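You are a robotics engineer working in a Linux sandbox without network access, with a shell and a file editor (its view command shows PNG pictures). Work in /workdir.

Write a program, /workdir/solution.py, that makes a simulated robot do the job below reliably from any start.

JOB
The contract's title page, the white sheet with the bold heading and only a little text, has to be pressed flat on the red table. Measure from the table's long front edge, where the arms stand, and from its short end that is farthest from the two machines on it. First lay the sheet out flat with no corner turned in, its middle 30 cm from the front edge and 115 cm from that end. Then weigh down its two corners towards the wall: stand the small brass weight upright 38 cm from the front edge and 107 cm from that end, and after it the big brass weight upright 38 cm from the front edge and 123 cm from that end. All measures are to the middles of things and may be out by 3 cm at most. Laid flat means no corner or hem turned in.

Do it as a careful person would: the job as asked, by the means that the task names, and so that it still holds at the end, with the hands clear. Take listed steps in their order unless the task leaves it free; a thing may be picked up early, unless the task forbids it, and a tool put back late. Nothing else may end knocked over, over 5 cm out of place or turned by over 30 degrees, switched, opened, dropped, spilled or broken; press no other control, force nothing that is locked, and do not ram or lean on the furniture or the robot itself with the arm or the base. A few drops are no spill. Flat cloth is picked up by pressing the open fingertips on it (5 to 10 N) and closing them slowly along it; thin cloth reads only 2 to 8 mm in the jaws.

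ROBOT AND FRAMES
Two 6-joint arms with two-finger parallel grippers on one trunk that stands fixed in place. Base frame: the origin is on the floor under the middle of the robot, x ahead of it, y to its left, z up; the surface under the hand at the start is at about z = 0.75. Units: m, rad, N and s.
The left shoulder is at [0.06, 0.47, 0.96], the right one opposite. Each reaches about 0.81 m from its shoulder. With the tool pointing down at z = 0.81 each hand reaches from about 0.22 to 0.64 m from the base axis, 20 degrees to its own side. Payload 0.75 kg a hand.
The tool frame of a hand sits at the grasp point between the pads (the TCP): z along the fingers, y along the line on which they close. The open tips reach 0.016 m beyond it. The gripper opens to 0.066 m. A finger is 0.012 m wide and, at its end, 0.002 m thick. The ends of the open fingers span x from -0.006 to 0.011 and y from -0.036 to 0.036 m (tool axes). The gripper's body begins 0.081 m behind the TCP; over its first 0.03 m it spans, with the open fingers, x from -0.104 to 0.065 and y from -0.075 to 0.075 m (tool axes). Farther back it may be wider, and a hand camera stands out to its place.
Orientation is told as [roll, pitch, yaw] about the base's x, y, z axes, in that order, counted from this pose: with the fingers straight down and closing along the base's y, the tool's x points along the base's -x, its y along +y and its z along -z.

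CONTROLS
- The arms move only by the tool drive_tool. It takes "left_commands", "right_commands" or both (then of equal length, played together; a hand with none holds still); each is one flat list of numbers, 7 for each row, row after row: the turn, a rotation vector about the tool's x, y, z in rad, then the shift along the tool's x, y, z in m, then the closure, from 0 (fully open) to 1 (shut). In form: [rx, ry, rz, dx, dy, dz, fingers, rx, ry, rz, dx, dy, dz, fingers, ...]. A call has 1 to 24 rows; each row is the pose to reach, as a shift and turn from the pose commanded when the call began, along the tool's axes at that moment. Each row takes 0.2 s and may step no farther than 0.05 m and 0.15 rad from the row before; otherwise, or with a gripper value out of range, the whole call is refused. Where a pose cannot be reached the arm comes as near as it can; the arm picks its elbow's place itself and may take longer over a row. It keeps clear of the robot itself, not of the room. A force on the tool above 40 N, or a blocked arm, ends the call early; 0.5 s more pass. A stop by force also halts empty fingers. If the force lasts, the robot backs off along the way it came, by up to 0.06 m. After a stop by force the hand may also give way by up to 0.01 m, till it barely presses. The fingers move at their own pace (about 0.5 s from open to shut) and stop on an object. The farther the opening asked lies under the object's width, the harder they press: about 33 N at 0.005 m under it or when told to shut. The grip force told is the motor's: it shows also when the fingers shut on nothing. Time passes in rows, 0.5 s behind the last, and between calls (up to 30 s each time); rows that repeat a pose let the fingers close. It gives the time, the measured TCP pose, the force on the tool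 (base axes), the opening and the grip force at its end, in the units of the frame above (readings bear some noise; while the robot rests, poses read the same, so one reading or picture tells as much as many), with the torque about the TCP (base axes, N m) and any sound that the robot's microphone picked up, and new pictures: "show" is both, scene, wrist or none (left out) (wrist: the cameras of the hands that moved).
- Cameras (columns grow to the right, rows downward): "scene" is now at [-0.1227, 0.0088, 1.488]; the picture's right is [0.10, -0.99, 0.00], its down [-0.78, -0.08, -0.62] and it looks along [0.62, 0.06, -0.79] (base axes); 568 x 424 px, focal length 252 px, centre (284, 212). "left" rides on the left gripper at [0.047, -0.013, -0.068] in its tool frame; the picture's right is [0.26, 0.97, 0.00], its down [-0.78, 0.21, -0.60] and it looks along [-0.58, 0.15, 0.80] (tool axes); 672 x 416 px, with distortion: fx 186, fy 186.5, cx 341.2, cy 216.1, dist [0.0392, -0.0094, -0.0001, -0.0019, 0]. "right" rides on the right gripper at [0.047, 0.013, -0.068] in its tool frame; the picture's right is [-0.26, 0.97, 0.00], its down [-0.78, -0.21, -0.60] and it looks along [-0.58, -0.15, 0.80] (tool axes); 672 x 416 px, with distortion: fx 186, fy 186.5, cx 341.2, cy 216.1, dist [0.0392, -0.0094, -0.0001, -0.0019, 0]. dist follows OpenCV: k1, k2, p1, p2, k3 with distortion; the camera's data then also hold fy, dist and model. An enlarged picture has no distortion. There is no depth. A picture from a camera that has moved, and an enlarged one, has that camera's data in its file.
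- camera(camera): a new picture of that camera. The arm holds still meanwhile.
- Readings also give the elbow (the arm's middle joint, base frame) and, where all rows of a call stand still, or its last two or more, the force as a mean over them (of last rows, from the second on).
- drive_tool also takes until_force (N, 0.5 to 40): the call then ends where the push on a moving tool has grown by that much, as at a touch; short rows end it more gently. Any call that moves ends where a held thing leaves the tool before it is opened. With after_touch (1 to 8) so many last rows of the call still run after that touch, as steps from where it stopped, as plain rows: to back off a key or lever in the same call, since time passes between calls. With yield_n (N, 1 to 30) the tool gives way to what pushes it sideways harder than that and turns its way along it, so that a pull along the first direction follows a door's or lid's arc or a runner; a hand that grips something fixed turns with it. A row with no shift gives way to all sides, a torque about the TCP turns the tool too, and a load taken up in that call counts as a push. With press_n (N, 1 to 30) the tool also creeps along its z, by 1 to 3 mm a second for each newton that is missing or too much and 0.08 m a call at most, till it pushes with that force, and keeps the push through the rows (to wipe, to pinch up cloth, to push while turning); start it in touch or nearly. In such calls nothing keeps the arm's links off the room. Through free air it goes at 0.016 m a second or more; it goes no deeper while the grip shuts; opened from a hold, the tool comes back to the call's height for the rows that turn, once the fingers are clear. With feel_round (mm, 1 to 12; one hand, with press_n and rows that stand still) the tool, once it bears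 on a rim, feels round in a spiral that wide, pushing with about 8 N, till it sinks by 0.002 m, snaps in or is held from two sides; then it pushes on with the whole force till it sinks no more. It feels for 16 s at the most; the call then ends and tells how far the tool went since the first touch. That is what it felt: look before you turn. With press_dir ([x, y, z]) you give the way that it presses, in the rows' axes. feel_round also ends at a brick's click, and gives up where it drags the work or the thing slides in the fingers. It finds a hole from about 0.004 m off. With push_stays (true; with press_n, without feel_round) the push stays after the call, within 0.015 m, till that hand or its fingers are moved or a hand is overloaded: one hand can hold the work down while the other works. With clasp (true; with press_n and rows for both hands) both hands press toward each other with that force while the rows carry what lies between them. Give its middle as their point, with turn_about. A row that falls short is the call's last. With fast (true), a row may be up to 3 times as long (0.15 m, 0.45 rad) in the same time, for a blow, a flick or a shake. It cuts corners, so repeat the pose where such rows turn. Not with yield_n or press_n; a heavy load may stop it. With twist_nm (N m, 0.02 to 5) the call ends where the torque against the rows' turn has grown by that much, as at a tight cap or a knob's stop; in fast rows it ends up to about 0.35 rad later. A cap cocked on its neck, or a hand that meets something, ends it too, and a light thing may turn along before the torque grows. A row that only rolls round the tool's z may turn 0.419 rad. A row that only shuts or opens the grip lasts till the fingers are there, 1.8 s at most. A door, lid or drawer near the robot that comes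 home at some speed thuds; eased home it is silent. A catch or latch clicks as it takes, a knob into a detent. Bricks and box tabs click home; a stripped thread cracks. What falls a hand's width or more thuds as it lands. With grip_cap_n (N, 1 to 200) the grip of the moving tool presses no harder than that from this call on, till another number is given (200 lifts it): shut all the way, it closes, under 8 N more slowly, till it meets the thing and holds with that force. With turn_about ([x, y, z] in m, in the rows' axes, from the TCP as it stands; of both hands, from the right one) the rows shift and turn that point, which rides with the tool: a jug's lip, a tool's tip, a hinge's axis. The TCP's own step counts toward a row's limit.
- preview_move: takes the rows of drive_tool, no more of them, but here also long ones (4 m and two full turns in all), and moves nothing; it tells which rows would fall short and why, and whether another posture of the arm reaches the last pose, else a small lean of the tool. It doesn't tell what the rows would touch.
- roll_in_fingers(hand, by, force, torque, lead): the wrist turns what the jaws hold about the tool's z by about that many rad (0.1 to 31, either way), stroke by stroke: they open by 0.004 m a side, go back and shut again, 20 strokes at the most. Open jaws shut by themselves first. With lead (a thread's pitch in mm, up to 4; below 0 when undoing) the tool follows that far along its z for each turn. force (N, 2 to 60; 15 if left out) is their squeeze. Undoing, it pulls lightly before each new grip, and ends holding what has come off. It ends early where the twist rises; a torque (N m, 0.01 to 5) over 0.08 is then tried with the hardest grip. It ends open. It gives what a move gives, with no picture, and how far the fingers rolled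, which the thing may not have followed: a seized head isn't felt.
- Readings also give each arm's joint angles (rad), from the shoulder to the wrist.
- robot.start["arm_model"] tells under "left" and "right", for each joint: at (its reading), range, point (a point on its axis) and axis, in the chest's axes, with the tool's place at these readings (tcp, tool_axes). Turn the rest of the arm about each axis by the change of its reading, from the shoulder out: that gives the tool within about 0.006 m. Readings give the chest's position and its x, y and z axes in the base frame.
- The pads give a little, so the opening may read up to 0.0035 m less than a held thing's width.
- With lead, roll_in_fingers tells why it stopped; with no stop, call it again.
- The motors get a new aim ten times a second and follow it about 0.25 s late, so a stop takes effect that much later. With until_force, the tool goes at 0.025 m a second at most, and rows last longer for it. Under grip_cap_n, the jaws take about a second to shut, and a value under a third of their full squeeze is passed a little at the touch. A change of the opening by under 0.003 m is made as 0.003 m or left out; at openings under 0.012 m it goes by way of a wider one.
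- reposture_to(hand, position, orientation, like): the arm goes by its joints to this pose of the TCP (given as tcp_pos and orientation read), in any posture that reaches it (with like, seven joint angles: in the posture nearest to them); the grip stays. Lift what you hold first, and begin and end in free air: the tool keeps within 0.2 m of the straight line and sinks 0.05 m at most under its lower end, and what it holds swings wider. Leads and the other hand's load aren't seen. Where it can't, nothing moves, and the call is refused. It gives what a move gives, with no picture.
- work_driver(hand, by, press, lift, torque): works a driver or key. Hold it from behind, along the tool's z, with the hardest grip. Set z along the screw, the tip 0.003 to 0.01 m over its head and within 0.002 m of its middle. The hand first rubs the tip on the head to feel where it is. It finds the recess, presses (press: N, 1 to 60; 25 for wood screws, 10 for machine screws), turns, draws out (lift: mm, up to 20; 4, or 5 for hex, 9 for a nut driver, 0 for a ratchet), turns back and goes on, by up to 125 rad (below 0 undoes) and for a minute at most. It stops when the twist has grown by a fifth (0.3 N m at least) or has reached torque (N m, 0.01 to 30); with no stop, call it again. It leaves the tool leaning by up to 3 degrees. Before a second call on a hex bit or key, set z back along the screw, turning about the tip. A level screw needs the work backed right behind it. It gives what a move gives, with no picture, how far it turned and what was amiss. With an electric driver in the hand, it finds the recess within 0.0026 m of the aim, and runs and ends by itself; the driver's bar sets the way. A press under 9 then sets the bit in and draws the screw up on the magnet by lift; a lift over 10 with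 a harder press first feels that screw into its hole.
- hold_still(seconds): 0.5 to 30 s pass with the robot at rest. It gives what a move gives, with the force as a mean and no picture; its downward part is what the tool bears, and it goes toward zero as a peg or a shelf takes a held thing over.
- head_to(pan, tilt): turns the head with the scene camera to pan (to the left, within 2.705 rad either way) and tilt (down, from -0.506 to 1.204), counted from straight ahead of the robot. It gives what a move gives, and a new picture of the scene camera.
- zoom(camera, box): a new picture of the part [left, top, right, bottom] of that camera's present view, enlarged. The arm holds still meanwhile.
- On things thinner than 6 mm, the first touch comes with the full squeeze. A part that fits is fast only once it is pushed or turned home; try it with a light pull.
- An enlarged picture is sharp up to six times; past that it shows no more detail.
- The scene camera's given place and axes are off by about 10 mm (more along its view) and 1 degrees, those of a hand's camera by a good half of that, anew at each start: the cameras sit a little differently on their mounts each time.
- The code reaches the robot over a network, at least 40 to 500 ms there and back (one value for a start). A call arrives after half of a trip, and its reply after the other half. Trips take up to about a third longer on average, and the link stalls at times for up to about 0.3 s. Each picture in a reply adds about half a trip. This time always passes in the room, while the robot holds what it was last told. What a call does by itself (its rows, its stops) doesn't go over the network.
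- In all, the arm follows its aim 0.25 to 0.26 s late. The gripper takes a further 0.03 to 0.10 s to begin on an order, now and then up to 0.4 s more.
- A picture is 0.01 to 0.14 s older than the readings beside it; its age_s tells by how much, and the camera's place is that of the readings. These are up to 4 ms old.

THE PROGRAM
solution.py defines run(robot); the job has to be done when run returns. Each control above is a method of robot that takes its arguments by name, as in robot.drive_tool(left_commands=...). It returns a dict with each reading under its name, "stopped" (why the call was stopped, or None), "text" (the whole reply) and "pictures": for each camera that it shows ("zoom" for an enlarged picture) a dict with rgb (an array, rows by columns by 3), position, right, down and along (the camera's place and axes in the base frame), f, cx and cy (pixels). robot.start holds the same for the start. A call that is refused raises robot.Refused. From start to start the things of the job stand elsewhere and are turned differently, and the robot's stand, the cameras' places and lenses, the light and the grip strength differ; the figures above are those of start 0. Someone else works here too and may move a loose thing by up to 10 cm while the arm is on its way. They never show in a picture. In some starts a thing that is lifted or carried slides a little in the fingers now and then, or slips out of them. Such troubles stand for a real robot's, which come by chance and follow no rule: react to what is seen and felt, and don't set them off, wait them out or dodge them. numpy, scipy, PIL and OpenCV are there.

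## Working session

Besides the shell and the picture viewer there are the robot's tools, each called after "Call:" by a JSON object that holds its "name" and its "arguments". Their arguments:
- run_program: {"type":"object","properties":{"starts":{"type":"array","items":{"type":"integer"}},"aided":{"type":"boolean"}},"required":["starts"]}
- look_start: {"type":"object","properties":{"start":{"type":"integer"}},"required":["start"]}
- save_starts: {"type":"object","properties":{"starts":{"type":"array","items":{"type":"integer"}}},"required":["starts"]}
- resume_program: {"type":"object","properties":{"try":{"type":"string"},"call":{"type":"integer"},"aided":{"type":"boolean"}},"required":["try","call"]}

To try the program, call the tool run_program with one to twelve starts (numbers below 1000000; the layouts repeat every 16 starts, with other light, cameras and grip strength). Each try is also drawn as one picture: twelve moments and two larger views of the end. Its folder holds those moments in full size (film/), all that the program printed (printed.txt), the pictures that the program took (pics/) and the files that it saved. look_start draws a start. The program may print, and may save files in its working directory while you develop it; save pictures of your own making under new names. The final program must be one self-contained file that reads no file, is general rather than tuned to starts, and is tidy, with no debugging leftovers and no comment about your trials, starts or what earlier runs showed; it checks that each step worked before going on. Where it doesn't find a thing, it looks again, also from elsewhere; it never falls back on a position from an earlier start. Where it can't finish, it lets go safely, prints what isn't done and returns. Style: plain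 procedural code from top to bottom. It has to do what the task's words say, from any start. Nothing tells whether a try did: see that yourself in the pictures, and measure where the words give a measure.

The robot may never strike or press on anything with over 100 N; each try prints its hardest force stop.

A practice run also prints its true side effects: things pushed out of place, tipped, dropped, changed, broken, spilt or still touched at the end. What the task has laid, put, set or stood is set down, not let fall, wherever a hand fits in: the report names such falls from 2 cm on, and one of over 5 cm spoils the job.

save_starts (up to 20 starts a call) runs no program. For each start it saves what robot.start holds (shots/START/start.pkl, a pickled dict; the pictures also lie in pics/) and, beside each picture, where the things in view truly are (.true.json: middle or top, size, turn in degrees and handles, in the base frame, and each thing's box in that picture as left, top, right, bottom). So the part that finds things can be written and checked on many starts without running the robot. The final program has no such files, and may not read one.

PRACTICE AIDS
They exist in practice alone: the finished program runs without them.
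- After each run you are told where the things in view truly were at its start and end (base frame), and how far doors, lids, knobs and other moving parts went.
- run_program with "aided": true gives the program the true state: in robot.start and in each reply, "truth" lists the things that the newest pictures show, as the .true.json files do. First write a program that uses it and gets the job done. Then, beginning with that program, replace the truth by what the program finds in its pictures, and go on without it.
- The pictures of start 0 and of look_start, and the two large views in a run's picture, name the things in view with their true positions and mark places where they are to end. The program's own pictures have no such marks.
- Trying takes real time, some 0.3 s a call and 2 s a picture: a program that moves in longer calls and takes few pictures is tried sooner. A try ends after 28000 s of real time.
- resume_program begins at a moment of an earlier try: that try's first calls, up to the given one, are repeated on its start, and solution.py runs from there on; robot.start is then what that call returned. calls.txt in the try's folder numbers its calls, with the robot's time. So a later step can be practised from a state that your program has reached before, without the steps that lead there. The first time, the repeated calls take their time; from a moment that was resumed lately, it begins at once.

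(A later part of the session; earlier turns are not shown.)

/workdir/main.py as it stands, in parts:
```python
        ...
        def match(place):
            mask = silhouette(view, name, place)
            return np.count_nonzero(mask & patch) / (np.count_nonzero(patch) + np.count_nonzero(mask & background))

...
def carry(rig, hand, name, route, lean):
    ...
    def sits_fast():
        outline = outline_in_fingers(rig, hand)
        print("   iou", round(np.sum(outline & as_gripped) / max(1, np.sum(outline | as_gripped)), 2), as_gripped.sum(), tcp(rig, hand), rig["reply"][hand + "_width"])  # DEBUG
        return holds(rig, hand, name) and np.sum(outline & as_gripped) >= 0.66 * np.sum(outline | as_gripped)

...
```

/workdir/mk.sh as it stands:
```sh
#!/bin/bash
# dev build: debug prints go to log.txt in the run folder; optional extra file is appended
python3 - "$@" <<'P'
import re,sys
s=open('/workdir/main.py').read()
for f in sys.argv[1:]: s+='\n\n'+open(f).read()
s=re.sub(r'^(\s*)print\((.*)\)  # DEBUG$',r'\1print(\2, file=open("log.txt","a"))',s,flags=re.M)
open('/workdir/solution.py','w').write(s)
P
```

```bash
cd /workdir && python3 - <<'P'
import glob,re
rows=[]
for f in sorted(glob.glob('runs/0[12]*/log.txt')):
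    prev=None
    for l in open(f):
        m=re.match(r'\s+iou ([\d.]+) (\d+) \[(.*)\] ([\d.]+)',l)
        if m:
            v=float(m[1])
            if v<0.72 and (prev is None or abs(prev-v)>0.03 or v<0.66): rows.append((v,prev,f.split('/')[1],m[2],m[3],m[4]))
            prev=v
        elif l.startswith('move') or l.startswith('setup'): prev=None
for r in sorted(rows,key=lambda r:r[0]): print(r)
P
```

```text
(0.16, 0.94, '026_start33', '2067', '0.509  0.2329 0.7959', '0.0104')
(0.2, None, '022_start33', '8022', '0.6147 0.04   0.8111', '0.0162')
(0.29, None, '025_start45', '11061', ' 0.4068 -0.0176  0.8083', '0.0403')
(0.3, 0.99, '022_start45', '10016', ' 0.3419 -0.1589  0.8147', '0.018')
(0.31, None, '026_start45', '2604', '0.3278 0.2132 0.799 ', '0.0104')
(0.33, None, '020_start33', '2012', '0.2332 0.0396 0.7968', '0.0238')
(0.34, 0.98, '028_start33', '6450', '0.3878 0.0305 0.8177', '0.0184')
(0.37, None, '026_start33', '6509', '0.3532 0.0027 0.8023', '0.0189')
(0.38, None, '018_start0', '2393', '0.5849 0.2572 0.7921', '0.0105')
(0.4, 0.68, '022_start45', '10382', ' 0.3258 -0.1907  0.8121', '0.0412')
(0.41, None, '019_start43', '1074', '0.2344 0.0922 0.7947', '0.0224')
(0.43, None, '018_start0', '11633', ' 0.2874 -0.3675  0.8021', '0.0398')
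(0.47, None, '022_start33', '7551', '0.6227 0.0361 0.8058', '0.0371')
(0.48, 0.98, '026_start45', '2070', '0.5954 0.2363 0.784 ', '0.0226')
(0.54, None, '025_start33', '2038', '0.2734 0.2108 0.7969', '0.0224')
(0.55, None, '019_start40', '14852', ' 0.2542 -0.2831  0.7986', '0.04')
(0.57, None, '019_start40', '14998', ' 0.2684 -0.2689  0.7985', '0.04')
(0.57, None, '028_start37', '2131', '0.2103 0.0453 0.7982', '0.0226')
(0.59, None, '019_start38', '2181', '0.2587 0.1325 0.7959', '0.0224')
(0.63, None, '028_start46', '2418', ' 0.2131 -0.0034  0.7974', '0.0224')
(0.64, 0.76, '028_start33', '2128', '0.4112 0.1603 0.7957', '0.0224')
(0.66, None, '019_start38', '8335', ' 0.2847 -0.3469  0.8   ', '0.0399')
(0.66, None, '026_start45', '2547', '0.3419 0.1984 0.7971', '0.0226')
(0.67, 0.79, '019_start44', '3780', '0.43   0.2762 0.7968', '0.0224')
(0.67, None, '022_start33', '1799', '0.242  0.1203 0.7986', '0.0224')
(0.68, None, '022_start45', '10382', ' 0.3187 -0.2135  0.7964', '0.04')
(0.68, 0.98, '025_start45', '11363', ' 0.4153 -0.0071  0.8017', '0.0368')
(0.68, 0.73, '026_start45', '2636', '0.511  0.2729 0.7983', '0.0223')
(0.7, 0.82, '028_start46', '2938', '0.3448 0.1008 0.7983', '0.0224')
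(0.71, 0.76, '025_start33', '1995', '0.4173 0.2293 0.7968', '0.0224')
```

```bash
cd /workdir && sed -i 's/>= 0.66 \* np.sum(outline | as_gripped)/>= 0.53 * np.sum(outline | as_gripped)/' main.py && grep -n "0.53" main.py && ./mk.sh && python3 -c "import solution; print('ok')" && cat > ev.py <<'P'
import sys,re,glob
# condensed event summary of runs
for r in sys.argv[1:]:
  for d in sorted(glob.glob(f'runs/{r}*')):
    try: L=open(d+'/log.txt').read().split('\n')
    except FileNotFoundError: continue
    looks=[l for l in L if l.startswith('look')]
    ev=[]
    for l in L:
        if '!!' in l: ev.append('STOP' if '40 N' in l else 'body' if 'body' in l else 'blocked' if 'blocked' in l else 'reach')
        if 'hand sees' in l and 'None' in l: ev.append('unseen')
        m=re.match(r'\s+iou ([\d.]+)',l)
        if m and float(m[1])<0.53: ev.append('slip'+m[1])
    print(d.split('/')[1],'strokes',sum('stroke spot' in l for l in L),'moves',''.join(l.split()[1][0]+l.split()[2][0].upper() for l in L if l.startswith('move')),ev,'|',re.sub(r'\s+',' ',looks[-1]) if looks else None)
P
```

```text
688:        return holds(rig, hand, name) and np.sum(outline & as_gripped) >= 0.53 * np.sum(outline | as_gripped)
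ok
```

Call:
{"name": "run_program", "arguments": {"starts": [100,101,102,103,104,105,106,107,108,109,110,111]}}

```text
start 100: the program ran to its end; ended at 370 s after 318 calls; force stops 0; side effects: none; picture: runs/029_start100/film.png
truly, at the start (base frame, m): title contract sheet middle [0.36, 0.29, 0.75], its own corners [[0.54, 0.267, 0.75], [0.442, 0.452, 0.75], [0.18, 0.313, 0.75], [0.278, 0.128, 0.75]], 100% lying open; hundred gram weight middle [0.277, 0.067, 0.767], turned -1.0 degrees; half kilo weight middle [0.304, -0.3, 0.779], turned 7.0 degrees; plain toilet roll middle [0.55, -0.09, 0.799], turned -150.0 degrees; plain toilet roll middle [0.54, -0.21, 0.799], turned 0.0 degrees; plain toilet roll middle [0.67, -0.095, 0.799], turned -80.0 degrees; plain toilet roll middle [0.66, -0.22, 0.799], turned 70.0 degrees
truly, at the end (base frame, m): title contract sheet middle [0.49, 0.111, 0.75], its own corners [[0.639, 0.007, 0.75], [0.638, 0.217, 0.75], [0.341, 0.216, 0.75], [0.342, 0.006, 0.75]], 100% lying open; hundred gram weight middle [0.575, 0.193, 0.767], turned -10.0 degrees; half kilo weight middle [0.57, 0.036, 0.779], turned 59.0 degrees; last contract sheet middle [0.462, 0.64, 0.75], its own corners [[0.455, 0.458, 0.75], [0.631, 0.573, 0.75], [0.469, 0.822, 0.75], [0.293, 0.707, 0.75]], 100% lying open; middle contract sheet middle [0.456, 0.637, 0.751], its own corners [[0.42, 0.459, 0.751], [0.612, 0.544, 0.751], [0.492, 0.815, 0.75], [0.3, 0.73, 0.75]], 100% lying open; roll wrapper crank middle [0.596, -0.625, 0.923], turned to 0.0 degrees (shut 0.0, open 360.0); tissue strip middle [0.72, 0.415, 0.75], its own corners [[0.572, 0.361, 0.75], [0.872, 0.371, 0.75], [0.868, 0.469, 0.75], [0.568, 0.459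, 0.75]], 100% lying open; roll wrapper turntable middle [0.64, -0.44, 0.807], turned to 0.0 degrees (shut 0.0, open 360.0); rucksack middle [0.685, 0.906, 0.967], turned 4.0 degrees; wrapped toilet roll middle [0.8, 0.29, 0.799], turned -40.0 degrees; plain toilet roll middle [0.54, -0.21, 0.799], turned 0.0 degrees; banded twin pack middle [0.58, -0.775, 0.799], turned 0.0 degrees
truly, parts that move: roll wrapper turntable turns from 0 (shut) to 360 (open) degrees: 0 at the start, 0 to 0 on the way, 0 at the end; roll wrapper crank turns from 0 (shut) to 360 (open) degrees: 0 at the start, 0 to 0 on the way, 0 at the end
Done: the title page lies at its place under both weights.

start 101: the program ran to its end; ended at 362 s after 331 calls; force stops 0; side effects: none; picture: runs/029_start101/film.png
truly, at the start (base frame, m): title contract sheet middle [0.36, 0.39, 0.75], its own corners [[0.54, 0.367, 0.75], [0.442, 0.552, 0.75], [0.18, 0.413, 0.75], [0.278, 0.228, 0.75]], 100% lying open; hundred gram weight middle [0.279, 0.086, 0.767], turned 1.0 degrees; half kilo weight middle [0.297, -0.337, 0.779], turned 95.0 degrees; plain toilet roll middle [0.55, 0.01, 0.799], turned -150.0 degrees; plain toilet roll middle [0.54, -0.11, 0.799], turned 0.0 degrees; tissue strip middle [0.72, 0.515, 0.75], its own corners [[0.572, 0.461, 0.75], [0.872, 0.471, 0.75], [0.868, 0.569, 0.75], [0.568, 0.559, 0.75]], 100% lying open; wrapped toilet roll middle [0.8, 0.27, 0.799], turned -65.0 degrees; wrapped toilet roll middle [0.8, 0.39, 0.799], turned -40.0 degrees
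truly, at the end (base frame, m): title contract sheet middle [0.49, 0.211, 0.75], its own corners [[0.637, 0.104, 0.75], [0.64, 0.314, 0.75], [0.343, 0.319, 0.75], [0.34, 0.109, 0.75]], 100% lying open; hundred gram weight middle [0.576, 0.297, 0.767], turned -4.0 degrees; half kilo weight middle [0.575, 0.138, 0.779], turned 142.0 degrees; roll wrapper crank middle [0.596, -0.525, 0.923], turned to 0.0 degrees (shut 0.0, open 360.0); tissue strip middle [0.72, 0.515, 0.75], its own corners [[0.572, 0.461, 0.75], [0.872, 0.471, 0.75], [0.868, 0.569, 0.75], [0.568, 0.559, 0.75]], 100% lying open; middle contract sheet middle [0.456, 0.737, 0.751], its own corners [[0.42, 0.559, 0.751], [0.612, 0.644, 0.751], [0.492, 0.915, 0.75], [0.3, 0.83, 0.75]], 100% lying open; last contract sheet middle [0.462, 0.74, 0.75], its own corners [[0.455, 0.558, 0.75], [0.631, 0.673, 0.75], [0.469, 0.922, 0.75], [0.293, 0.807, 0.75]], 100% lying open; wrapped toilet roll middle [0.8, 0.39, 0.799], turned -40.0 degrees; banded twin pack middle [0.58, -0.675, 0.799], turned 0.0 degrees; roll wrapper turntable middle [0.64, -0.34, 0.807], turned to 0.0 degrees (shut 0.0, open 360.0); wrapped toilet roll middle [0.8, 0.27, 0.799], turned -65.0 degrees; banded twin pack middle [0.58, -0.79, 0.799], turned 0.0 degrees
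truly, parts that move: roll wrapper turntable turns from 0 (shut) to 360 (open) degrees: 0 at the start, 0 to 0 on the way, 0 at the end; roll wrapper crank turns from 0 (shut) to 360 (open) degrees: 0 at the start, 0 to 0 on the way, 0 at the end
Done: the title page lies at its place under both weights.

start 102: the program ran to its end; ended at 379 s after 330 calls; force stops 0; side effects: none; picture: runs/029_start102/film.png
truly, at the start (base frame, m): title contract sheet middle [0.36, 0.34, 0.75], its own corners [[0.54, 0.317, 0.75], [0.442, 0.502, 0.75], [0.18, 0.363, 0.75], [0.278, 0.178, 0.75]], 100% lying open; hundred gram weight middle [0.254, 0.139, 0.767], turned -78.0 degrees; half kilo weight middle [0.273, -0.357, 0.779], turned 130.0 degrees; plain toilet roll middle [0.55, -0.04, 0.799], turned -150.0 degrees; plain toilet roll middle [0.54, -0.16, 0.799], turned 0.0 degrees; plain toilet roll middle [0.67, -0.045, 0.799], turned -80.0 degrees; plain toilet roll middle [0.66, -0.17, 0.799], turned 70.0 degrees; tissue strip middle [0.72, 0.465, 0.75], its own corners [[0.572, 0.411, 0.75], [0.872, 0.421, 0.75], [0.868, 0.519, 0.75], [0.568, 0.509, 0.75]], 100% lying open
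truly, at the end (base frame, m): title contract sheet middle [0.496, 0.168, 0.75], its own corners [[0.644, 0.063, 0.75], [0.644, 0.273, 0.75], [0.347, 0.273, 0.75], [0.347, 0.063, 0.75]], 100% lying open; hundred gram weight middle [0.577, 0.258, 0.767], turned -91.0 degrees; half kilo weight middle [0.576, 0.089, 0.779], turned -169.0 degrees; roll wrapper crank middle [0.596, -0.575, 0.923], turned to 0.0 degrees (shut 0.0, open 360.0); middle contract sheet middle [0.456, 0.687, 0.751], its own corners [[0.42, 0.509, 0.751], [0.612, 0.594, 0.751], [0.492, 0.865, 0.75], [0.3, 0.78, 0.75]], 100% lying open; last contract sheet middle [0.462, 0.69, 0.75], its own corners [[0.455, 0.508, 0.75], [0.631, 0.623, 0.75], [0.469, 0.872, 0.75], [0.293, 0.757, 0.75]], 100% lying open; tissue strip middle [0.72, 0.465, 0.75], its own corners [[0.572, 0.411, 0.75], [0.872, 0.421, 0.75], [0.868, 0.519, 0.75], [0.568, 0.509, 0.75]], 100% lying open; wrapped toilet roll middle [0.8, 0.34, 0.799], turned -40.0 degrees; roll wrapper turntable middle [0.64, -0.39, 0.807], turned to 0.0 degrees (shut 0.0, open 360.0); banded twin pack middle [0.58, -0.725, 0.799], turned 0.0 degrees; rucksack middle [0.685, 0.956, 0.967], turned 4.0 degrees; plain toilet roll middle [0.54, -0.16, 0.799], turned 0.0 degrees
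truly, parts that move: roll wrapper turntable turns from 0 (shut) to 360 (open) degrees: 0 at the start, 0 to 0 on the way, 0 at the end; roll wrapper crank turns from 0 (shut) to 360 (open) degrees: 0 at the start, 0 to 0 on the way, 0 at the end
Done: the title page lies at its place under both weights.

start 103: the program ran to its end; ended at 304 s after 279 calls; force stops 0; side effects: none; picture: runs/029_start103/film.png
truly, at the start (base frame, m): title contract sheet middle [0.36, 0.34, 0.75], its own corners [[0.54, 0.317, 0.75], [0.442, 0.502, 0.75], [0.18, 0.363, 0.75], [0.278, 0.178, 0.75]], 100% lying open; hundred gram weight middle [0.278, 0.08, 0.767], turned 173.0 degrees; half kilo weight middle [0.288, -0.253, 0.779], turned -75.0 degrees; plain toilet roll middle [0.55, -0.04, 0.799], turned -150.0 degrees; plain toilet roll middle [0.54, -0.16, 0.799], turned 0.0 degrees; tissue strip middle [0.72, 0.465, 0.75], its own corners [[0.572, 0.411, 0.75], [0.872, 0.421, 0.75], [0.868, 0.519, 0.75], [0.568, 0.509, 0.75]], 100% lying open; middle contract sheet middle [0.456, 0.687, 0.751], its own corners [[0.42, 0.509, 0.751], [0.612, 0.594, 0.751], [0.492, 0.865, 0.75], [0.3, 0.78, 0.75]], 100% lying open; last contract sheet middle [0.462, 0.69, 0.75], its own corners [[0.455, 0.508, 0.75], [0.631, 0.623, 0.75], [0.469, 0.872, 0.75], [0.293, 0.757, 0.75]], 100% lying open
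truly, at the end (base frame, m): title contract sheet middle [0.49, 0.163, 0.75], its own corners [[0.638, 0.058, 0.75], [0.639, 0.268, 0.75], [0.342, 0.268, 0.75], [0.341, 0.058, 0.75]], 100% lying open; hundred gram weight middle [0.572, 0.244, 0.767], turned 167.0 degrees; half kilo weight middle [0.566, 0.092, 0.779], turned -22.0 degrees; roll wrapper crank middle [0.596, -0.575, 0.923], turned to 0.0 degrees (shut 0.0, open 360.0); middle contract sheet middle [0.456, 0.687, 0.751], its own corners [[0.42, 0.509, 0.751], [0.612, 0.594, 0.751], [0.492, 0.865, 0.75], [0.3, 0.78, 0.75]], 100% lying open; last contract sheet middle [0.462, 0.69, 0.75], its own corners [[0.455, 0.508, 0.75], [0.631, 0.623, 0.75], [0.469, 0.872, 0.75], [0.293, 0.757, 0.75]], 100% lying open; tissue strip middle [0.72, 0.465, 0.75], its own corners [[0.572, 0.411, 0.75], [0.872, 0.421, 0.75], [0.868, 0.519, 0.75], [0.568, 0.509, 0.75]], 100% lying open; wrapped toilet roll middle [0.8, 0.34, 0.799], turned -40.0 degrees; roll wrapper turntable middle [0.64, -0.39, 0.807], turned to 0.0 degrees (shut 0.0, open 360.0); banded twin pack middle [0.58, -0.725, 0.799], turned 0.0 degrees; rucksack middle [0.685, 0.956, 0.967], turned 4.0 degrees; wrapped toilet roll middle [0.8, 0.22, 0.799], turned -65.0 degrees
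truly, parts that move: roll wrapper turntable turns from 0 (shut) to 360 (open) degrees: 0 at the start, 0 to 0 on the way, 0 at the end; roll wrapper crank turns from 0 (shut) to 360 (open) degrees: 0 at the start, 0 to 0 on the way, 0 at the end
Done: the title page lies at its place under both weights.

start 104: the program ran to its end; ended at 399 s after 310 calls; force stops 0; side effects: none; picture: runs/029_start104/film.png
truly, at the start (base frame, m): title contract sheet middle [0.36, 0.29, 0.75], its own corners [[0.54, 0.267, 0.75], [0.442, 0.452, 0.75], [0.18, 0.313, 0.75], [0.278, 0.128, 0.75]], 100% lying open; hundred gram weight middle [0.227, 0.043, 0.767], turned 44.0 degrees; half kilo weight middle [0.248, -0.294, 0.779], turned -10.0 degrees; plain toilet roll middle [0.55, -0.09, 0.799], turned -150.0 degrees; plain toilet roll middle [0.54, -0.21, 0.799], turned 0.0 degrees; plain toilet roll middle [0.67, -0.095, 0.799], turned -80.0 degrees; plain toilet roll middle [0.66, -0.22, 0.799], turned 70.0 degrees
truly, at the end (base frame, m): title contract sheet middle [0.491, 0.111, 0.75], its own corners [[0.64, 0.007, 0.75], [0.64, 0.217, 0.75], [0.343, 0.216, 0.75], [0.343, 0.006, 0.75]], 100% lying open; hundred gram weight middle [0.576, 0.198, 0.767], turned 28.0 degrees; half kilo weight middle [0.568, 0.036, 0.779], turned 45.0 degrees; last contract sheet middle [0.462, 0.64, 0.75], its own corners [[0.455, 0.458, 0.75], [0.631, 0.573, 0.75], [0.469, 0.822, 0.75], [0.293, 0.707, 0.75]], 100% lying open; middle contract sheet middle [0.456, 0.637, 0.751], its own corners [[0.42, 0.459, 0.751], [0.612, 0.544, 0.751], [0.492, 0.815, 0.75], [0.3, 0.73, 0.75]], 100% lying open; roll wrapper crank middle [0.596, -0.625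, 0.923], turned to 0.0 degrees (shut 0.0, open 360.0); tissue strip middle [0.72, 0.415, 0.75], its own corners [[0.572, 0.361, 0.75], [0.872, 0.371, 0.75], [0.868, 0.469, 0.75], [0.568, 0.459, 0.75]], 100% lying open; roll wrapper turntable middle [0.64, -0.44, 0.807], turned to 0.0 degrees (shut 0.0, open 360.0); rucksack middle [0.685, 0.906, 0.967], turned 4.0 degrees; wrapped toilet roll middle [0.8, 0.29, 0.799], turned -40.0 degrees; plain toilet roll middle [0.54, -0.21, 0.799], turned 0.0 degrees; banded twin pack middle [0.58, -0.775, 0.799], turned 0.0 degrees
truly, parts that move: roll wrapper turntable turns from 0 (shut) to 360 (open) degrees: 0 at the start, 0 to 0 on the way, 0 at the end; roll wrapper crank turns from 0 (shut) to 360 (open) degrees: 0 at the start, 0 to 0 on the way, 0 at the end
Done: the title page lies at its place under both weights.

start 105: the program ran to its end; ended at 301 s after 277 calls; force stops 0; side effects: none; picture: runs/029_start105/film.png
truly, at the start (base frame, m): title contract sheet middle [0.36, 0.34, 0.75], its own corners [[0.54, 0.317, 0.75], [0.442, 0.502, 0.75], [0.18, 0.363, 0.75], [0.278, 0.178, 0.75]], 100% lying open; hundred gram weight middle [0.268, 0.084, 0.767], turned -123.0 degrees; half kilo weight middle [0.272, -0.243, 0.779], turned 57.0 degrees; plain toilet roll middle [0.55, -0.04, 0.799], turned -150.0 degrees; plain toilet roll middle [0.54, -0.16, 0.799], turned 0.0 degrees; plain toilet roll middle [0.67, -0.045, 0.799], turned -80.0 degrees; plain toilet roll middle [0.66, -0.17, 0.799], turned 70.0 degrees; middle contract sheet middle [0.456, 0.687, 0.751], its own corners [[0.42, 0.509, 0.751], [0.612, 0.594, 0.751], [0.492, 0.865, 0.75], [0.3, 0.78,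 0.75]], 100% lying open; last contract sheet middle [0.462, 0.69, 0.75], its own corners [[0.455, 0.508, 0.75], [0.631, 0.623, 0.75], [0.469, 0.872, 0.75], [0.293, 0.757, 0.75]], 100% lying open; tissue strip middle [0.72, 0.465, 0.75], its own corners [[0.572, 0.411, 0.75], [0.872, 0.421, 0.75], [0.868, 0.519, 0.75], [0.568, 0.509, 0.75]], 100% lying open
truly, at the end (base frame, m): title contract sheet middle [0.488, 0.16, 0.75], its own corners [[0.638, 0.058, 0.75], [0.634, 0.268, 0.75], [0.338, 0.262, 0.75], [0.341, 0.052, 0.75]], 100% lying open; hundred gram weight middle [0.578, 0.246, 0.767], turned -126.0 degrees; half kilo weight middle [0.576, 0.083, 0.779], turned 109.0 degrees; roll wrapper crank middle [0.596, -0.575, 0.923], turned to 0.0 degrees (shut 0.0, open 360.0); middle contract sheet middle [0.456, 0.687, 0.751], its own corners [[0.42, 0.509, 0.751], [0.612, 0.594, 0.751], [0.492, 0.865, 0.75], [0.3, 0.78, 0.75]], 100% lying open; last contract sheet middle [0.462, 0.69, 0.75], its own corners [[0.455, 0.508, 0.75], [0.631, 0.623, 0.75], [0.469, 0.872, 0.75], [0.293, 0.757, 0.75]], 100% lying open; tissue strip middle [0.72, 0.465, 0.75], its own corners [[0.572, 0.411, 0.75], [0.872, 0.421, 0.75], [0.868, 0.519, 0.75], [0.568, 0.509, 0.75]], 100% lying open; wrapped toilet roll middle [0.8, 0.34, 0.799], turned -40.0 degrees; roll wrapper turntable middle [0.64, -0.39, 0.807], turned to 0.0 degrees (shut 0.0, open 360.0); banded twin pack middle [0.58, -0.725, 0.799], turned 0.0 degrees; rucksack middle [0.685, 0.956, 0.967], turned 4.0 degrees; wrapped toilet roll middle [0.8, 0.22, 0.799], turned -65.0 degrees
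truly, parts that move: roll wrapper turntable turns from 0 (shut) to 360 (open) degrees: 0 at the start, 0 to 0 on the way, 0 at the end; roll wrapper crank turns from 0 (shut) to 360 (open) degrees: 0 at the start, 0 to 0 on the way, 0 at the end
Done: the title page lies at its place under both weights.

start 106: the program ran to its end; ended at 377 s after 353 calls; force stops 0; side effects: none; picture: runs/029_start106/film.png
truly, at the start (base frame, m): title contract sheet middle [0.36, 0.34, 0.75], its own corners [[0.54, 0.317, 0.75], [0.442, 0.502, 0.75], [0.18, 0.363, 0.75], [0.278, 0.178, 0.75]], 100% lying open; hundred gram weight middle [0.279, 0.041, 0.767], turned -156.0 degrees; half kilo weight middle [0.263, -0.161, 0.779], turned -120.0 degrees; plain toilet roll middle [0.55, -0.04, 0.799], turned -150.0 degrees; plain toilet roll middle [0.54, -0.16, 0.799], turned 0.0 degrees; plain toilet roll middle [0.67, -0.045, 0.799], turned -80.0 degrees; plain toilet roll middle [0.66, -0.17, 0.799], turned 70.0 degrees
truly, at the end (base frame, m): title contract sheet middle [0.494, 0.165, 0.75], its own corners [[0.645, 0.064, 0.75], [0.639, 0.274, 0.75], [0.342, 0.265, 0.75], [0.348, 0.056, 0.75]], 100% lying open; hundred gram weight middle [0.571, 0.243, 0.767], turned -154.0 degrees; half kilo weight middle [0.565, 0.088, 0.779], turned -61.0 degrees; middle contract sheet middle [0.456, 0.687, 0.751], its own corners [[0.42, 0.509, 0.751], [0.612, 0.594, 0.751], [0.492, 0.865, 0.75], [0.3, 0.78, 0.75]], 100% lying open; last contract sheet middle [0.462, 0.69, 0.75], its own corners [[0.455, 0.508, 0.75], [0.631, 0.623, 0.75], [0.469, 0.872, 0.75], [0.293, 0.757, 0.75]], 100% lying open; roll wrapper crank middle [0.596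, -0.575, 0.923], turned to 0.0 degrees (shut 0.0, open 360.0); tissue strip middle [0.72, 0.465, 0.75], its own corners [[0.572, 0.411, 0.75], [0.872, 0.421, 0.75], [0.868, 0.519, 0.75], [0.568, 0.509, 0.75]], 100% lying open; wrapped toilet roll middle [0.8, 0.34, 0.799], turned -40.0 degrees; roll wrapper turntable middle [0.64, -0.39, 0.807], turned to 0.0 degrees (shut 0.0, open 360.0); banded twin pack middle [0.58, -0.725, 0.799], turned 0.0 degrees; rucksack middle [0.685, 0.956, 0.967], turned 4.0 degrees; wrapped toilet roll middle [0.8, 0.22, 0.799], turned -65.0 degrees
truly, parts that move: roll wrapper turntable turns from 0 (shut) to 360 (open) degrees: 0 at the start, 0 to 0 on the way, 0 at the end; roll wrapper crank turns from 0 (shut) to 360 (open) degrees: 0 at the start, 0 to 0 on the way, 0 at the end
Done: the title page lies at its place under both weights.

start 107: the program ran to its end; ended at 375 s after 288 calls; force stops 0; side effects: none; picture: runs/029_start107/film.png
truly, at the start (base frame, m): title contract sheet middle [0.36, 0.34, 0.75], its own corners [[0.54, 0.317, 0.75], [0.442, 0.502, 0.75], [0.18, 0.363, 0.75], [0.278, 0.178, 0.75]], 100% lying open; hundred gram weight middle [0.233, 0.102, 0.767], turned -134.0 degrees; half kilo weight middle [0.26, -0.195, 0.779], turned -150.0 degrees; plain toilet roll middle [0.55, -0.04, 0.799], turned -150.0 degrees; plain toilet roll middle [0.54, -0.16, 0.799], turned 0.0 degrees; plain toilet roll middle [0.67, -0.045, 0.799], turned -80.0 degrees; plain toilet roll middle [0.66, -0.17, 0.799], turned 70.0 degrees; middle contract sheet middle [0.456, 0.687, 0.751], its own corners [[0.42, 0.509, 0.751], [0.612, 0.594, 0.751], [0.492, 0.865, 0.75], [0.3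, 0.78, 0.75]], 100% lying open; last contract sheet middle [0.462, 0.69, 0.75], its own corners [[0.455, 0.508, 0.75], [0.631, 0.623, 0.75], [0.469, 0.872, 0.75], [0.293, 0.757, 0.75]], 100% lying open; tissue strip middle [0.72, 0.465, 0.75], its own corners [[0.572, 0.411, 0.75], [0.872, 0.421, 0.75], [0.868, 0.519, 0.75], [0.568, 0.509, 0.75]], 100% lying open
truly, at the end (base frame, m): title contract sheet middle [0.491, 0.164, 0.75], its own corners [[0.639, 0.058, 0.75], [0.64, 0.268, 0.75], [0.343, 0.269, 0.75], [0.342, 0.059, 0.75]], 100% lying open; hundred gram weight middle [0.577, 0.248, 0.767], turned -143.0 degrees; half kilo weight middle [0.571, 0.088, 0.779], turned -86.0 degrees; roll wrapper crank middle [0.596, -0.575, 0.923], turned to 0.0 degrees (shut 0.0, open 360.0); middle contract sheet middle [0.456, 0.687, 0.751], its own corners [[0.42, 0.509, 0.751], [0.612, 0.594, 0.751], [0.492, 0.865, 0.75], [0.3, 0.78, 0.75]], 100% lying open; last contract sheet middle [0.462, 0.69, 0.75], its own corners [[0.455, 0.508, 0.75], [0.631, 0.623, 0.75], [0.469, 0.872, 0.75], [0.293, 0.757, 0.75]], 100% lying open; tissue strip middle [0.72, 0.465, 0.75], its own corners [[0.572, 0.411, 0.75], [0.872, 0.421, 0.75], [0.868, 0.519, 0.75], [0.568, 0.509, 0.75]], 100% lying open; wrapped toilet roll middle [0.8, 0.34, 0.799], turned -40.0 degrees; roll wrapper turntable middle [0.64, -0.39, 0.807], turned to 0.0 degrees (shut 0.0, open 360.0); banded twin pack middle [0.58, -0.725, 0.799], turned 0.0 degrees; rucksack middle [0.685, 0.956, 0.967], turned 4.0 degrees; wrapped toilet roll middle [0.8, 0.22, 0.799], turned -65.0 degrees
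truly, parts that move: roll wrapper turntable turns from 0 (shut) to 360 (open) degrees: 0 at the start, 0 to 0 on the way, 0 at the end; roll wrapper crank turns from 0 (shut) to 360 (open) degrees: 0 at the start, 0 to 0 on the way, 0 at the end
Done: the title page lies at its place under both weights.

start 108: the program ran to its end; ended at 403 s after 349 calls; force stops 0; side effects: none; picture: runs/029_start108/film.png
truly, at the start (base frame, m): title contract sheet middle [0.36, 0.39, 0.75], its own corners [[0.54, 0.367, 0.75], [0.442, 0.552, 0.75], [0.18, 0.413, 0.75], [0.278, 0.228, 0.75]], 100% lying open; hundred gram weight middle [0.239, 0.112, 0.767], turned -71.0 degrees; half kilo weight middle [0.231, -0.326, 0.779], turned -146.0 degrees; plain toilet roll middle [0.55, 0.01, 0.799], turned -150.0 degrees; plain toilet roll middle [0.54, -0.11, 0.799], turned 0.0 degrees
truly, at the end (base frame, m): title contract sheet middle [0.491, 0.22, 0.75], its own corners [[0.636, 0.111, 0.75], [0.642, 0.321, 0.75], [0.345, 0.33, 0.75], [0.339, 0.12, 0.75]], 100% lying open; hundred gram weight middle [0.574, 0.297, 0.767], turned -62.0 degrees; half kilo weight middle [0.573, 0.136, 0.779], turned -82.0 degrees; roll wrapper crank middle [0.596, -0.525, 0.923], turned to 0.0 degrees (shut 0.0, open 360.0); tissue strip middle [0.72, 0.515, 0.75], its own corners [[0.572, 0.461, 0.75], [0.872, 0.471, 0.75], [0.868, 0.569, 0.75], [0.568, 0.559, 0.75]], 100% lying open; middle contract sheet middle [0.456, 0.737, 0.751], its own corners [[0.42, 0.559, 0.751], [0.612, 0.644, 0.751], [0.492, 0.915, 0.75], [0.3, 0.83, 0.75]], 100% lying open; last contract sheet middle [0.462, 0.74, 0.75], its own corners [[0.455, 0.558, 0.75],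 [0.631, 0.673, 0.75], [0.469, 0.922, 0.75], [0.293, 0.807, 0.75]], 100% lying open; wrapped toilet roll middle [0.8, 0.39, 0.799], turned -40.0 degrees; banded twin pack middle [0.58, -0.675, 0.799], turned 0.0 degrees; roll wrapper turntable middle [0.64, -0.34, 0.807], turned to 0.0 degrees (shut 0.0, open 360.0); wrapped toilet roll middle [0.8, 0.27, 0.799], turned -65.0 degrees; banded twin pack middle [0.58, -0.79, 0.799], turned 0.0 degrees
truly, parts that move: roll wrapper turntable turns from 0 (shut) to 360 (open) degrees: 0 at the start, 0 to 0 on the way, 0 at the end; roll wrapper crank turns from 0 (shut) to 360 (open) degrees: 0 at the start, 0 to 0 on the way, 0 at the end
Done: the title page lies at its place under both weights.

start 109: the program ran to its end; ended at 275 s after 270 calls; force stops 0; side effects: none; picture: runs/029_start109/film.png
truly, at the start (base frame, m): title contract sheet middle [0.41, 0.34, 0.75], its own corners [[0.59, 0.317, 0.75], [0.492, 0.502, 0.75], [0.23, 0.363, 0.75], [0.328, 0.178, 0.75]], 100% lying open; hundred gram weight middle [0.354, 0.056, 0.767], turned -16.0 degrees; half kilo weight middle [0.338, -0.16, 0.779], turned -40.0 degrees; plain toilet roll middle [0.6, -0.04, 0.799], turned -150.0 degrees; plain toilet roll middle [0.59, -0.16, 0.799], turned 0.0 degrees; plain toilet roll middle [0.71, -0.17, 0.799], turned 70.0 degrees; plain toilet roll middle [0.72, -0.045, 0.799], turned -80.0 degrees
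truly, at the end (base frame, m): title contract sheet middle [0.543, 0.163, 0.75], its own corners [[0.692, 0.058, 0.75], [0.692, 0.267, 0.75], [0.395, 0.268, 0.75], [0.395, 0.058, 0.75]], 100% lying open; hundred gram weight middle [0.622, 0.244, 0.767], turned 21.0 degrees; half kilo weight middle [0.618, 0.088, 0.779], turned -17.0 degrees; middle contract sheet middle [0.506, 0.687, 0.751], its own corners [[0.47, 0.509, 0.751], [0.662, 0.594, 0.751], [0.542, 0.865, 0.75], [0.35, 0.78, 0.75]], 100% lying open; last contract sheet middle [0.512, 0.69, 0.75], its own corners [[0.505, 0.508, 0.75], [0.681, 0.623, 0.75], [0.519, 0.872, 0.75], [0.343, 0.757, 0.75]], 100% lying open; roll wrapper crank middle [0.646, -0.575, 0.923], turned to 0.0 degrees (shut 0.0, open 360.0); tissue strip middle [0.77, 0.465, 0.75], its own corners [[0.622, 0.411, 0.75], [0.922, 0.421, 0.75], [0.918, 0.519, 0.75], [0.618, 0.509, 0.75]], 100% lying open; wrapped toilet roll middle [0.85, 0.34, 0.799], turned -40.0 degrees; roll wrapper turntable middle [0.69, -0.39, 0.807], turned to 0.0 degrees (shut 0.0, open 360.0); banded twin pack middle [0.63, -0.725, 0.799], turned 0.0 degrees
truly, parts that move: roll wrapper turntable turns from 0 (shut) to 360 (open) degrees: 0 at the start, 0 to 0 on the way, 0 at the end; roll wrapper crank turns from 0 (shut) to 360 (open) degrees: 0 at the start, 0 to 0 on the way, 0 at the end
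Done: the title page lies at its place under both weights.

start 110: the program ran to its end; ended at 389 s after 317 calls; force stops 0; side effects: none; picture: runs/029_start110/film.png
truly, at the start (base frame, m): title contract sheet middle [0.36, 0.29, 0.75], its own corners [[0.54, 0.267, 0.75], [0.442, 0.452, 0.75], [0.18, 0.313, 0.75], [0.278, 0.128, 0.75]], 100% lying open; hundred gram weight middle [0.274, -0.033, 0.767], turned -129.0 degrees; half kilo weight middle [0.249, -0.332, 0.779], turned -72.0 degrees; plain toilet roll middle [0.55, -0.09, 0.799], turned -150.0 degrees; plain toilet roll middle [0.54, -0.21, 0.799], turned 0.0 degrees
truly, at the end (base frame, m): title contract sheet middle [0.489, 0.118, 0.75], its own corners [[0.638, 0.014, 0.75], [0.636, 0.224, 0.75], [0.339, 0.222, 0.75], [0.341, 0.012, 0.75]], 100% lying open; hundred gram weight middle [0.574, 0.194, 0.767], turned -141.0 degrees; half kilo weight middle [0.57, 0.037, 0.779], turned -16.0 degrees; last contract sheet middle [0.462, 0.64, 0.75], its own corners [[0.455, 0.458, 0.75], [0.631, 0.573, 0.75], [0.469, 0.822, 0.75], [0.293, 0.707, 0.75]], 100% lying open; middle contract sheet middle [0.456, 0.637, 0.751], its own corners [[0.42, 0.459, 0.751], [0.612, 0.544, 0.751], [0.492, 0.815, 0.75], [0.3, 0.73, 0.75]], 100% lying open; roll wrapper crank middle [0.596, -0.625, 0.923], turned to 0.0 degrees (shut 0.0, open 360.0); tissue strip middle [0.72, 0.415, 0.75], its own corners [[0.572, 0.361, 0.75], [0.872, 0.371, 0.75], [0.868, 0.469, 0.75], [0.568, 0.459, 0.75]], 100% lying open; roll wrapper turntable middle [0.64, -0.44, 0.807], turned to 0.0 degrees (shut 0.0, open 360.0); rucksack middle [0.685, 0.906, 0.967], turned 4.0 degrees; wrapped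 toilet roll middle [0.8, 0.29, 0.799], turned -40.0 degrees; plain toilet roll middle [0.54, -0.21, 0.799], turned 0.0 degrees; banded twin pack middle [0.58, -0.775, 0.799], turned 0.0 degrees
truly, parts that move: roll wrapper turntable turns from 0 (shut) to 360 (open) degrees: 0 at the start, 0 to 0 on the way, 0 at the end; roll wrapper crank turns from 0 (shut) to 360 (open) degrees: 0 at the start, 0 to 0 on the way, 0 at the end
Done: the title page lies at its place under both weights.

start 111: the program ran to its end; ended at 327 s after 300 calls; force stops 0; side effects: none; picture: runs/029_start111/film.png
truly, at the start (base frame, m): title contract sheet middle [0.36, 0.34, 0.75], its own corners [[0.54, 0.317, 0.75], [0.442, 0.502, 0.75], [0.18, 0.363, 0.75], [0.278, 0.178, 0.75]], 100% lying open; hundred gram weight middle [0.297, -0.03, 0.767], turned -96.0 degrees; half kilo weight middle [0.269, -0.178, 0.779], turned -136.0 degrees; plain toilet roll middle [0.55, -0.04, 0.799], turned -150.0 degrees; plain toilet roll middle [0.54, -0.16, 0.799], turned 0.0 degrees; plain toilet roll middle [0.67, -0.045, 0.799], turned -80.0 degrees; plain toilet roll middle [0.66, -0.17, 0.799], turned 70.0 degrees
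truly, at the end (base frame, m): title contract sheet middle [0.492, 0.162, 0.75], its own corners [[0.641, 0.058, 0.75], [0.64, 0.268, 0.75], [0.343, 0.266, 0.75], [0.344, 0.056, 0.75]], 100% lying open; hundred gram weight middle [0.578, 0.247, 0.767], turned -105.0 degrees; half kilo weight middle [0.572, 0.079, 0.779], turned -113.0 degrees; roll wrapper crank middle [0.596, -0.575, 0.923], turned to 0.0 degrees (shut 0.0, open 360.0); middle contract sheet middle [0.456, 0.687, 0.751], its own corners [[0.42, 0.509, 0.751], [0.612, 0.594, 0.751], [0.492, 0.865, 0.75], [0.3, 0.78, 0.75]], 100% lying open; last contract sheet middle [0.462, 0.69, 0.75], its own corners [[0.455, 0.508, 0.75], [0.631, 0.623, 0.75], [0.469, 0.872, 0.75], [0.293, 0.757, 0.75]], 100% lying open; tissue strip middle [0.72, 0.465, 0.75], its own corners [[0.572, 0.411, 0.75], [0.872, 0.421, 0.75], [0.868, 0.519, 0.75], [0.568, 0.509, 0.75]], 100% lying open; wrapped toilet roll middle [0.8, 0.34, 0.799], turned -40.0 degrees; roll wrapper turntable middle [0.64, -0.39, 0.807], turned to 0.0 degrees (shut 0.0, open 360.0); banded twin pack middle [0.58, -0.725, 0.799], turned 0.0 degrees; rucksack middle [0.685, 0.956, 0.967], turned 4.0 degrees
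truly, parts that move: roll wrapper turntable turns from 0 (shut) to 360 (open) degrees: 0 at the start, 0 to 0 on the way, 0 at the end; roll wrapper crank turns from 0 (shut) to 360 (open) degrees: 0 at the start, 0 to 0 on the way, 0 at the end
Done: the title page lies at its place under both weights.
```

```bash
cd /workdir && cp main.py old/main_v9.py && python3 ev.py 029 && ls runs/029_start100 && ls runs/029_start100/film
```

```text
029_start100 strokes 5 moves sLbRbRbL ['unseen'] | look 368.4 sheet [-0. -0.007 0.005] small [ 0.006 -0.007] big [-0.001 -0.002]
029_start101 strokes 2 moves sLsLbRbLbL ['unseen', 'slip0.28'] | look 360.3 sheet [ 0. -0.005 -0.018] small [0.006 0.001] big [0.005 0.002]
029_start102 strokes 6 moves sLbRbL [] | look 377.4 sheet [ 0.006 -0.001 -0.001] small [0.008 0.011] big [0.005 0. ]
029_start103 strokes 3 moves sLbRbL [] | look 302.3 sheet [-0. -0.005 -0.003] small [ 0.001 -0.004] big [-0.005 0.004]
029_start104 strokes 4 moves sLsLbRbL ['unseen'] | look 396.5 sheet [ 0.001 -0.005 0.002] small [0.005 0.001] big [-0.003 -0. ]
029_start105 strokes 3 moves sLbRbL [] | look 299.6 sheet [-0.002 -0.007 0.018] small [ 0.007 -0.001] big [ 0.005 -0.005]
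029_start106 strokes 2 moves sLsLsLbRbLbL ['reach', 'slip0.27', 'reach'] | look 375.9 sheet [ 0.003 -0.004 0.027] small [ 0.001 -0.005] big [-0.006 -0. ]
029_start107 strokes 4 moves sLbRbL [] | look 371.6 sheet [ 0.001 -0.005 -0.006] small [0.007 0. ] big [ 0. -0.]
029_start108 strokes 4 moves sLsLsLbRbL ['unseen', 'slip0.5'] | look 400.7 sheet [ 0.001 0.001 -0.028] small [ 0.005 -0.003] big [ 0.003 -0.004]
029_start109 strokes 2 moves sLbRbL [] | look 274.2 sheet [ 0.003 -0.006 -0. ] small [ 0.002 -0.006] big [-0.003 -0.001]
029_start110 strokes 5 moves sLbRbL [] | look 386.6 sheet [-0.002 -0.001 0.009] small [ 0.005 -0.005] big [-0.001 -0.002]
029_start111 strokes 4 moves sLbRbLbL ['unseen'] | look 325.2 sheet [ 0.002 -0.005 0.004] small [0.007 0. ] big [ 0.001 -0.008]
calls.txt
film
film.png
log.txt
pics
printed.txt
solution.py
00_0s.png
01_25s.png
02_34s.png
03_44s.png
04_70s.png
05_96s.png
06_129s.png
07_162s.png
08_201s.png
09_250s.png
10_310s.png
11_370s.png
```

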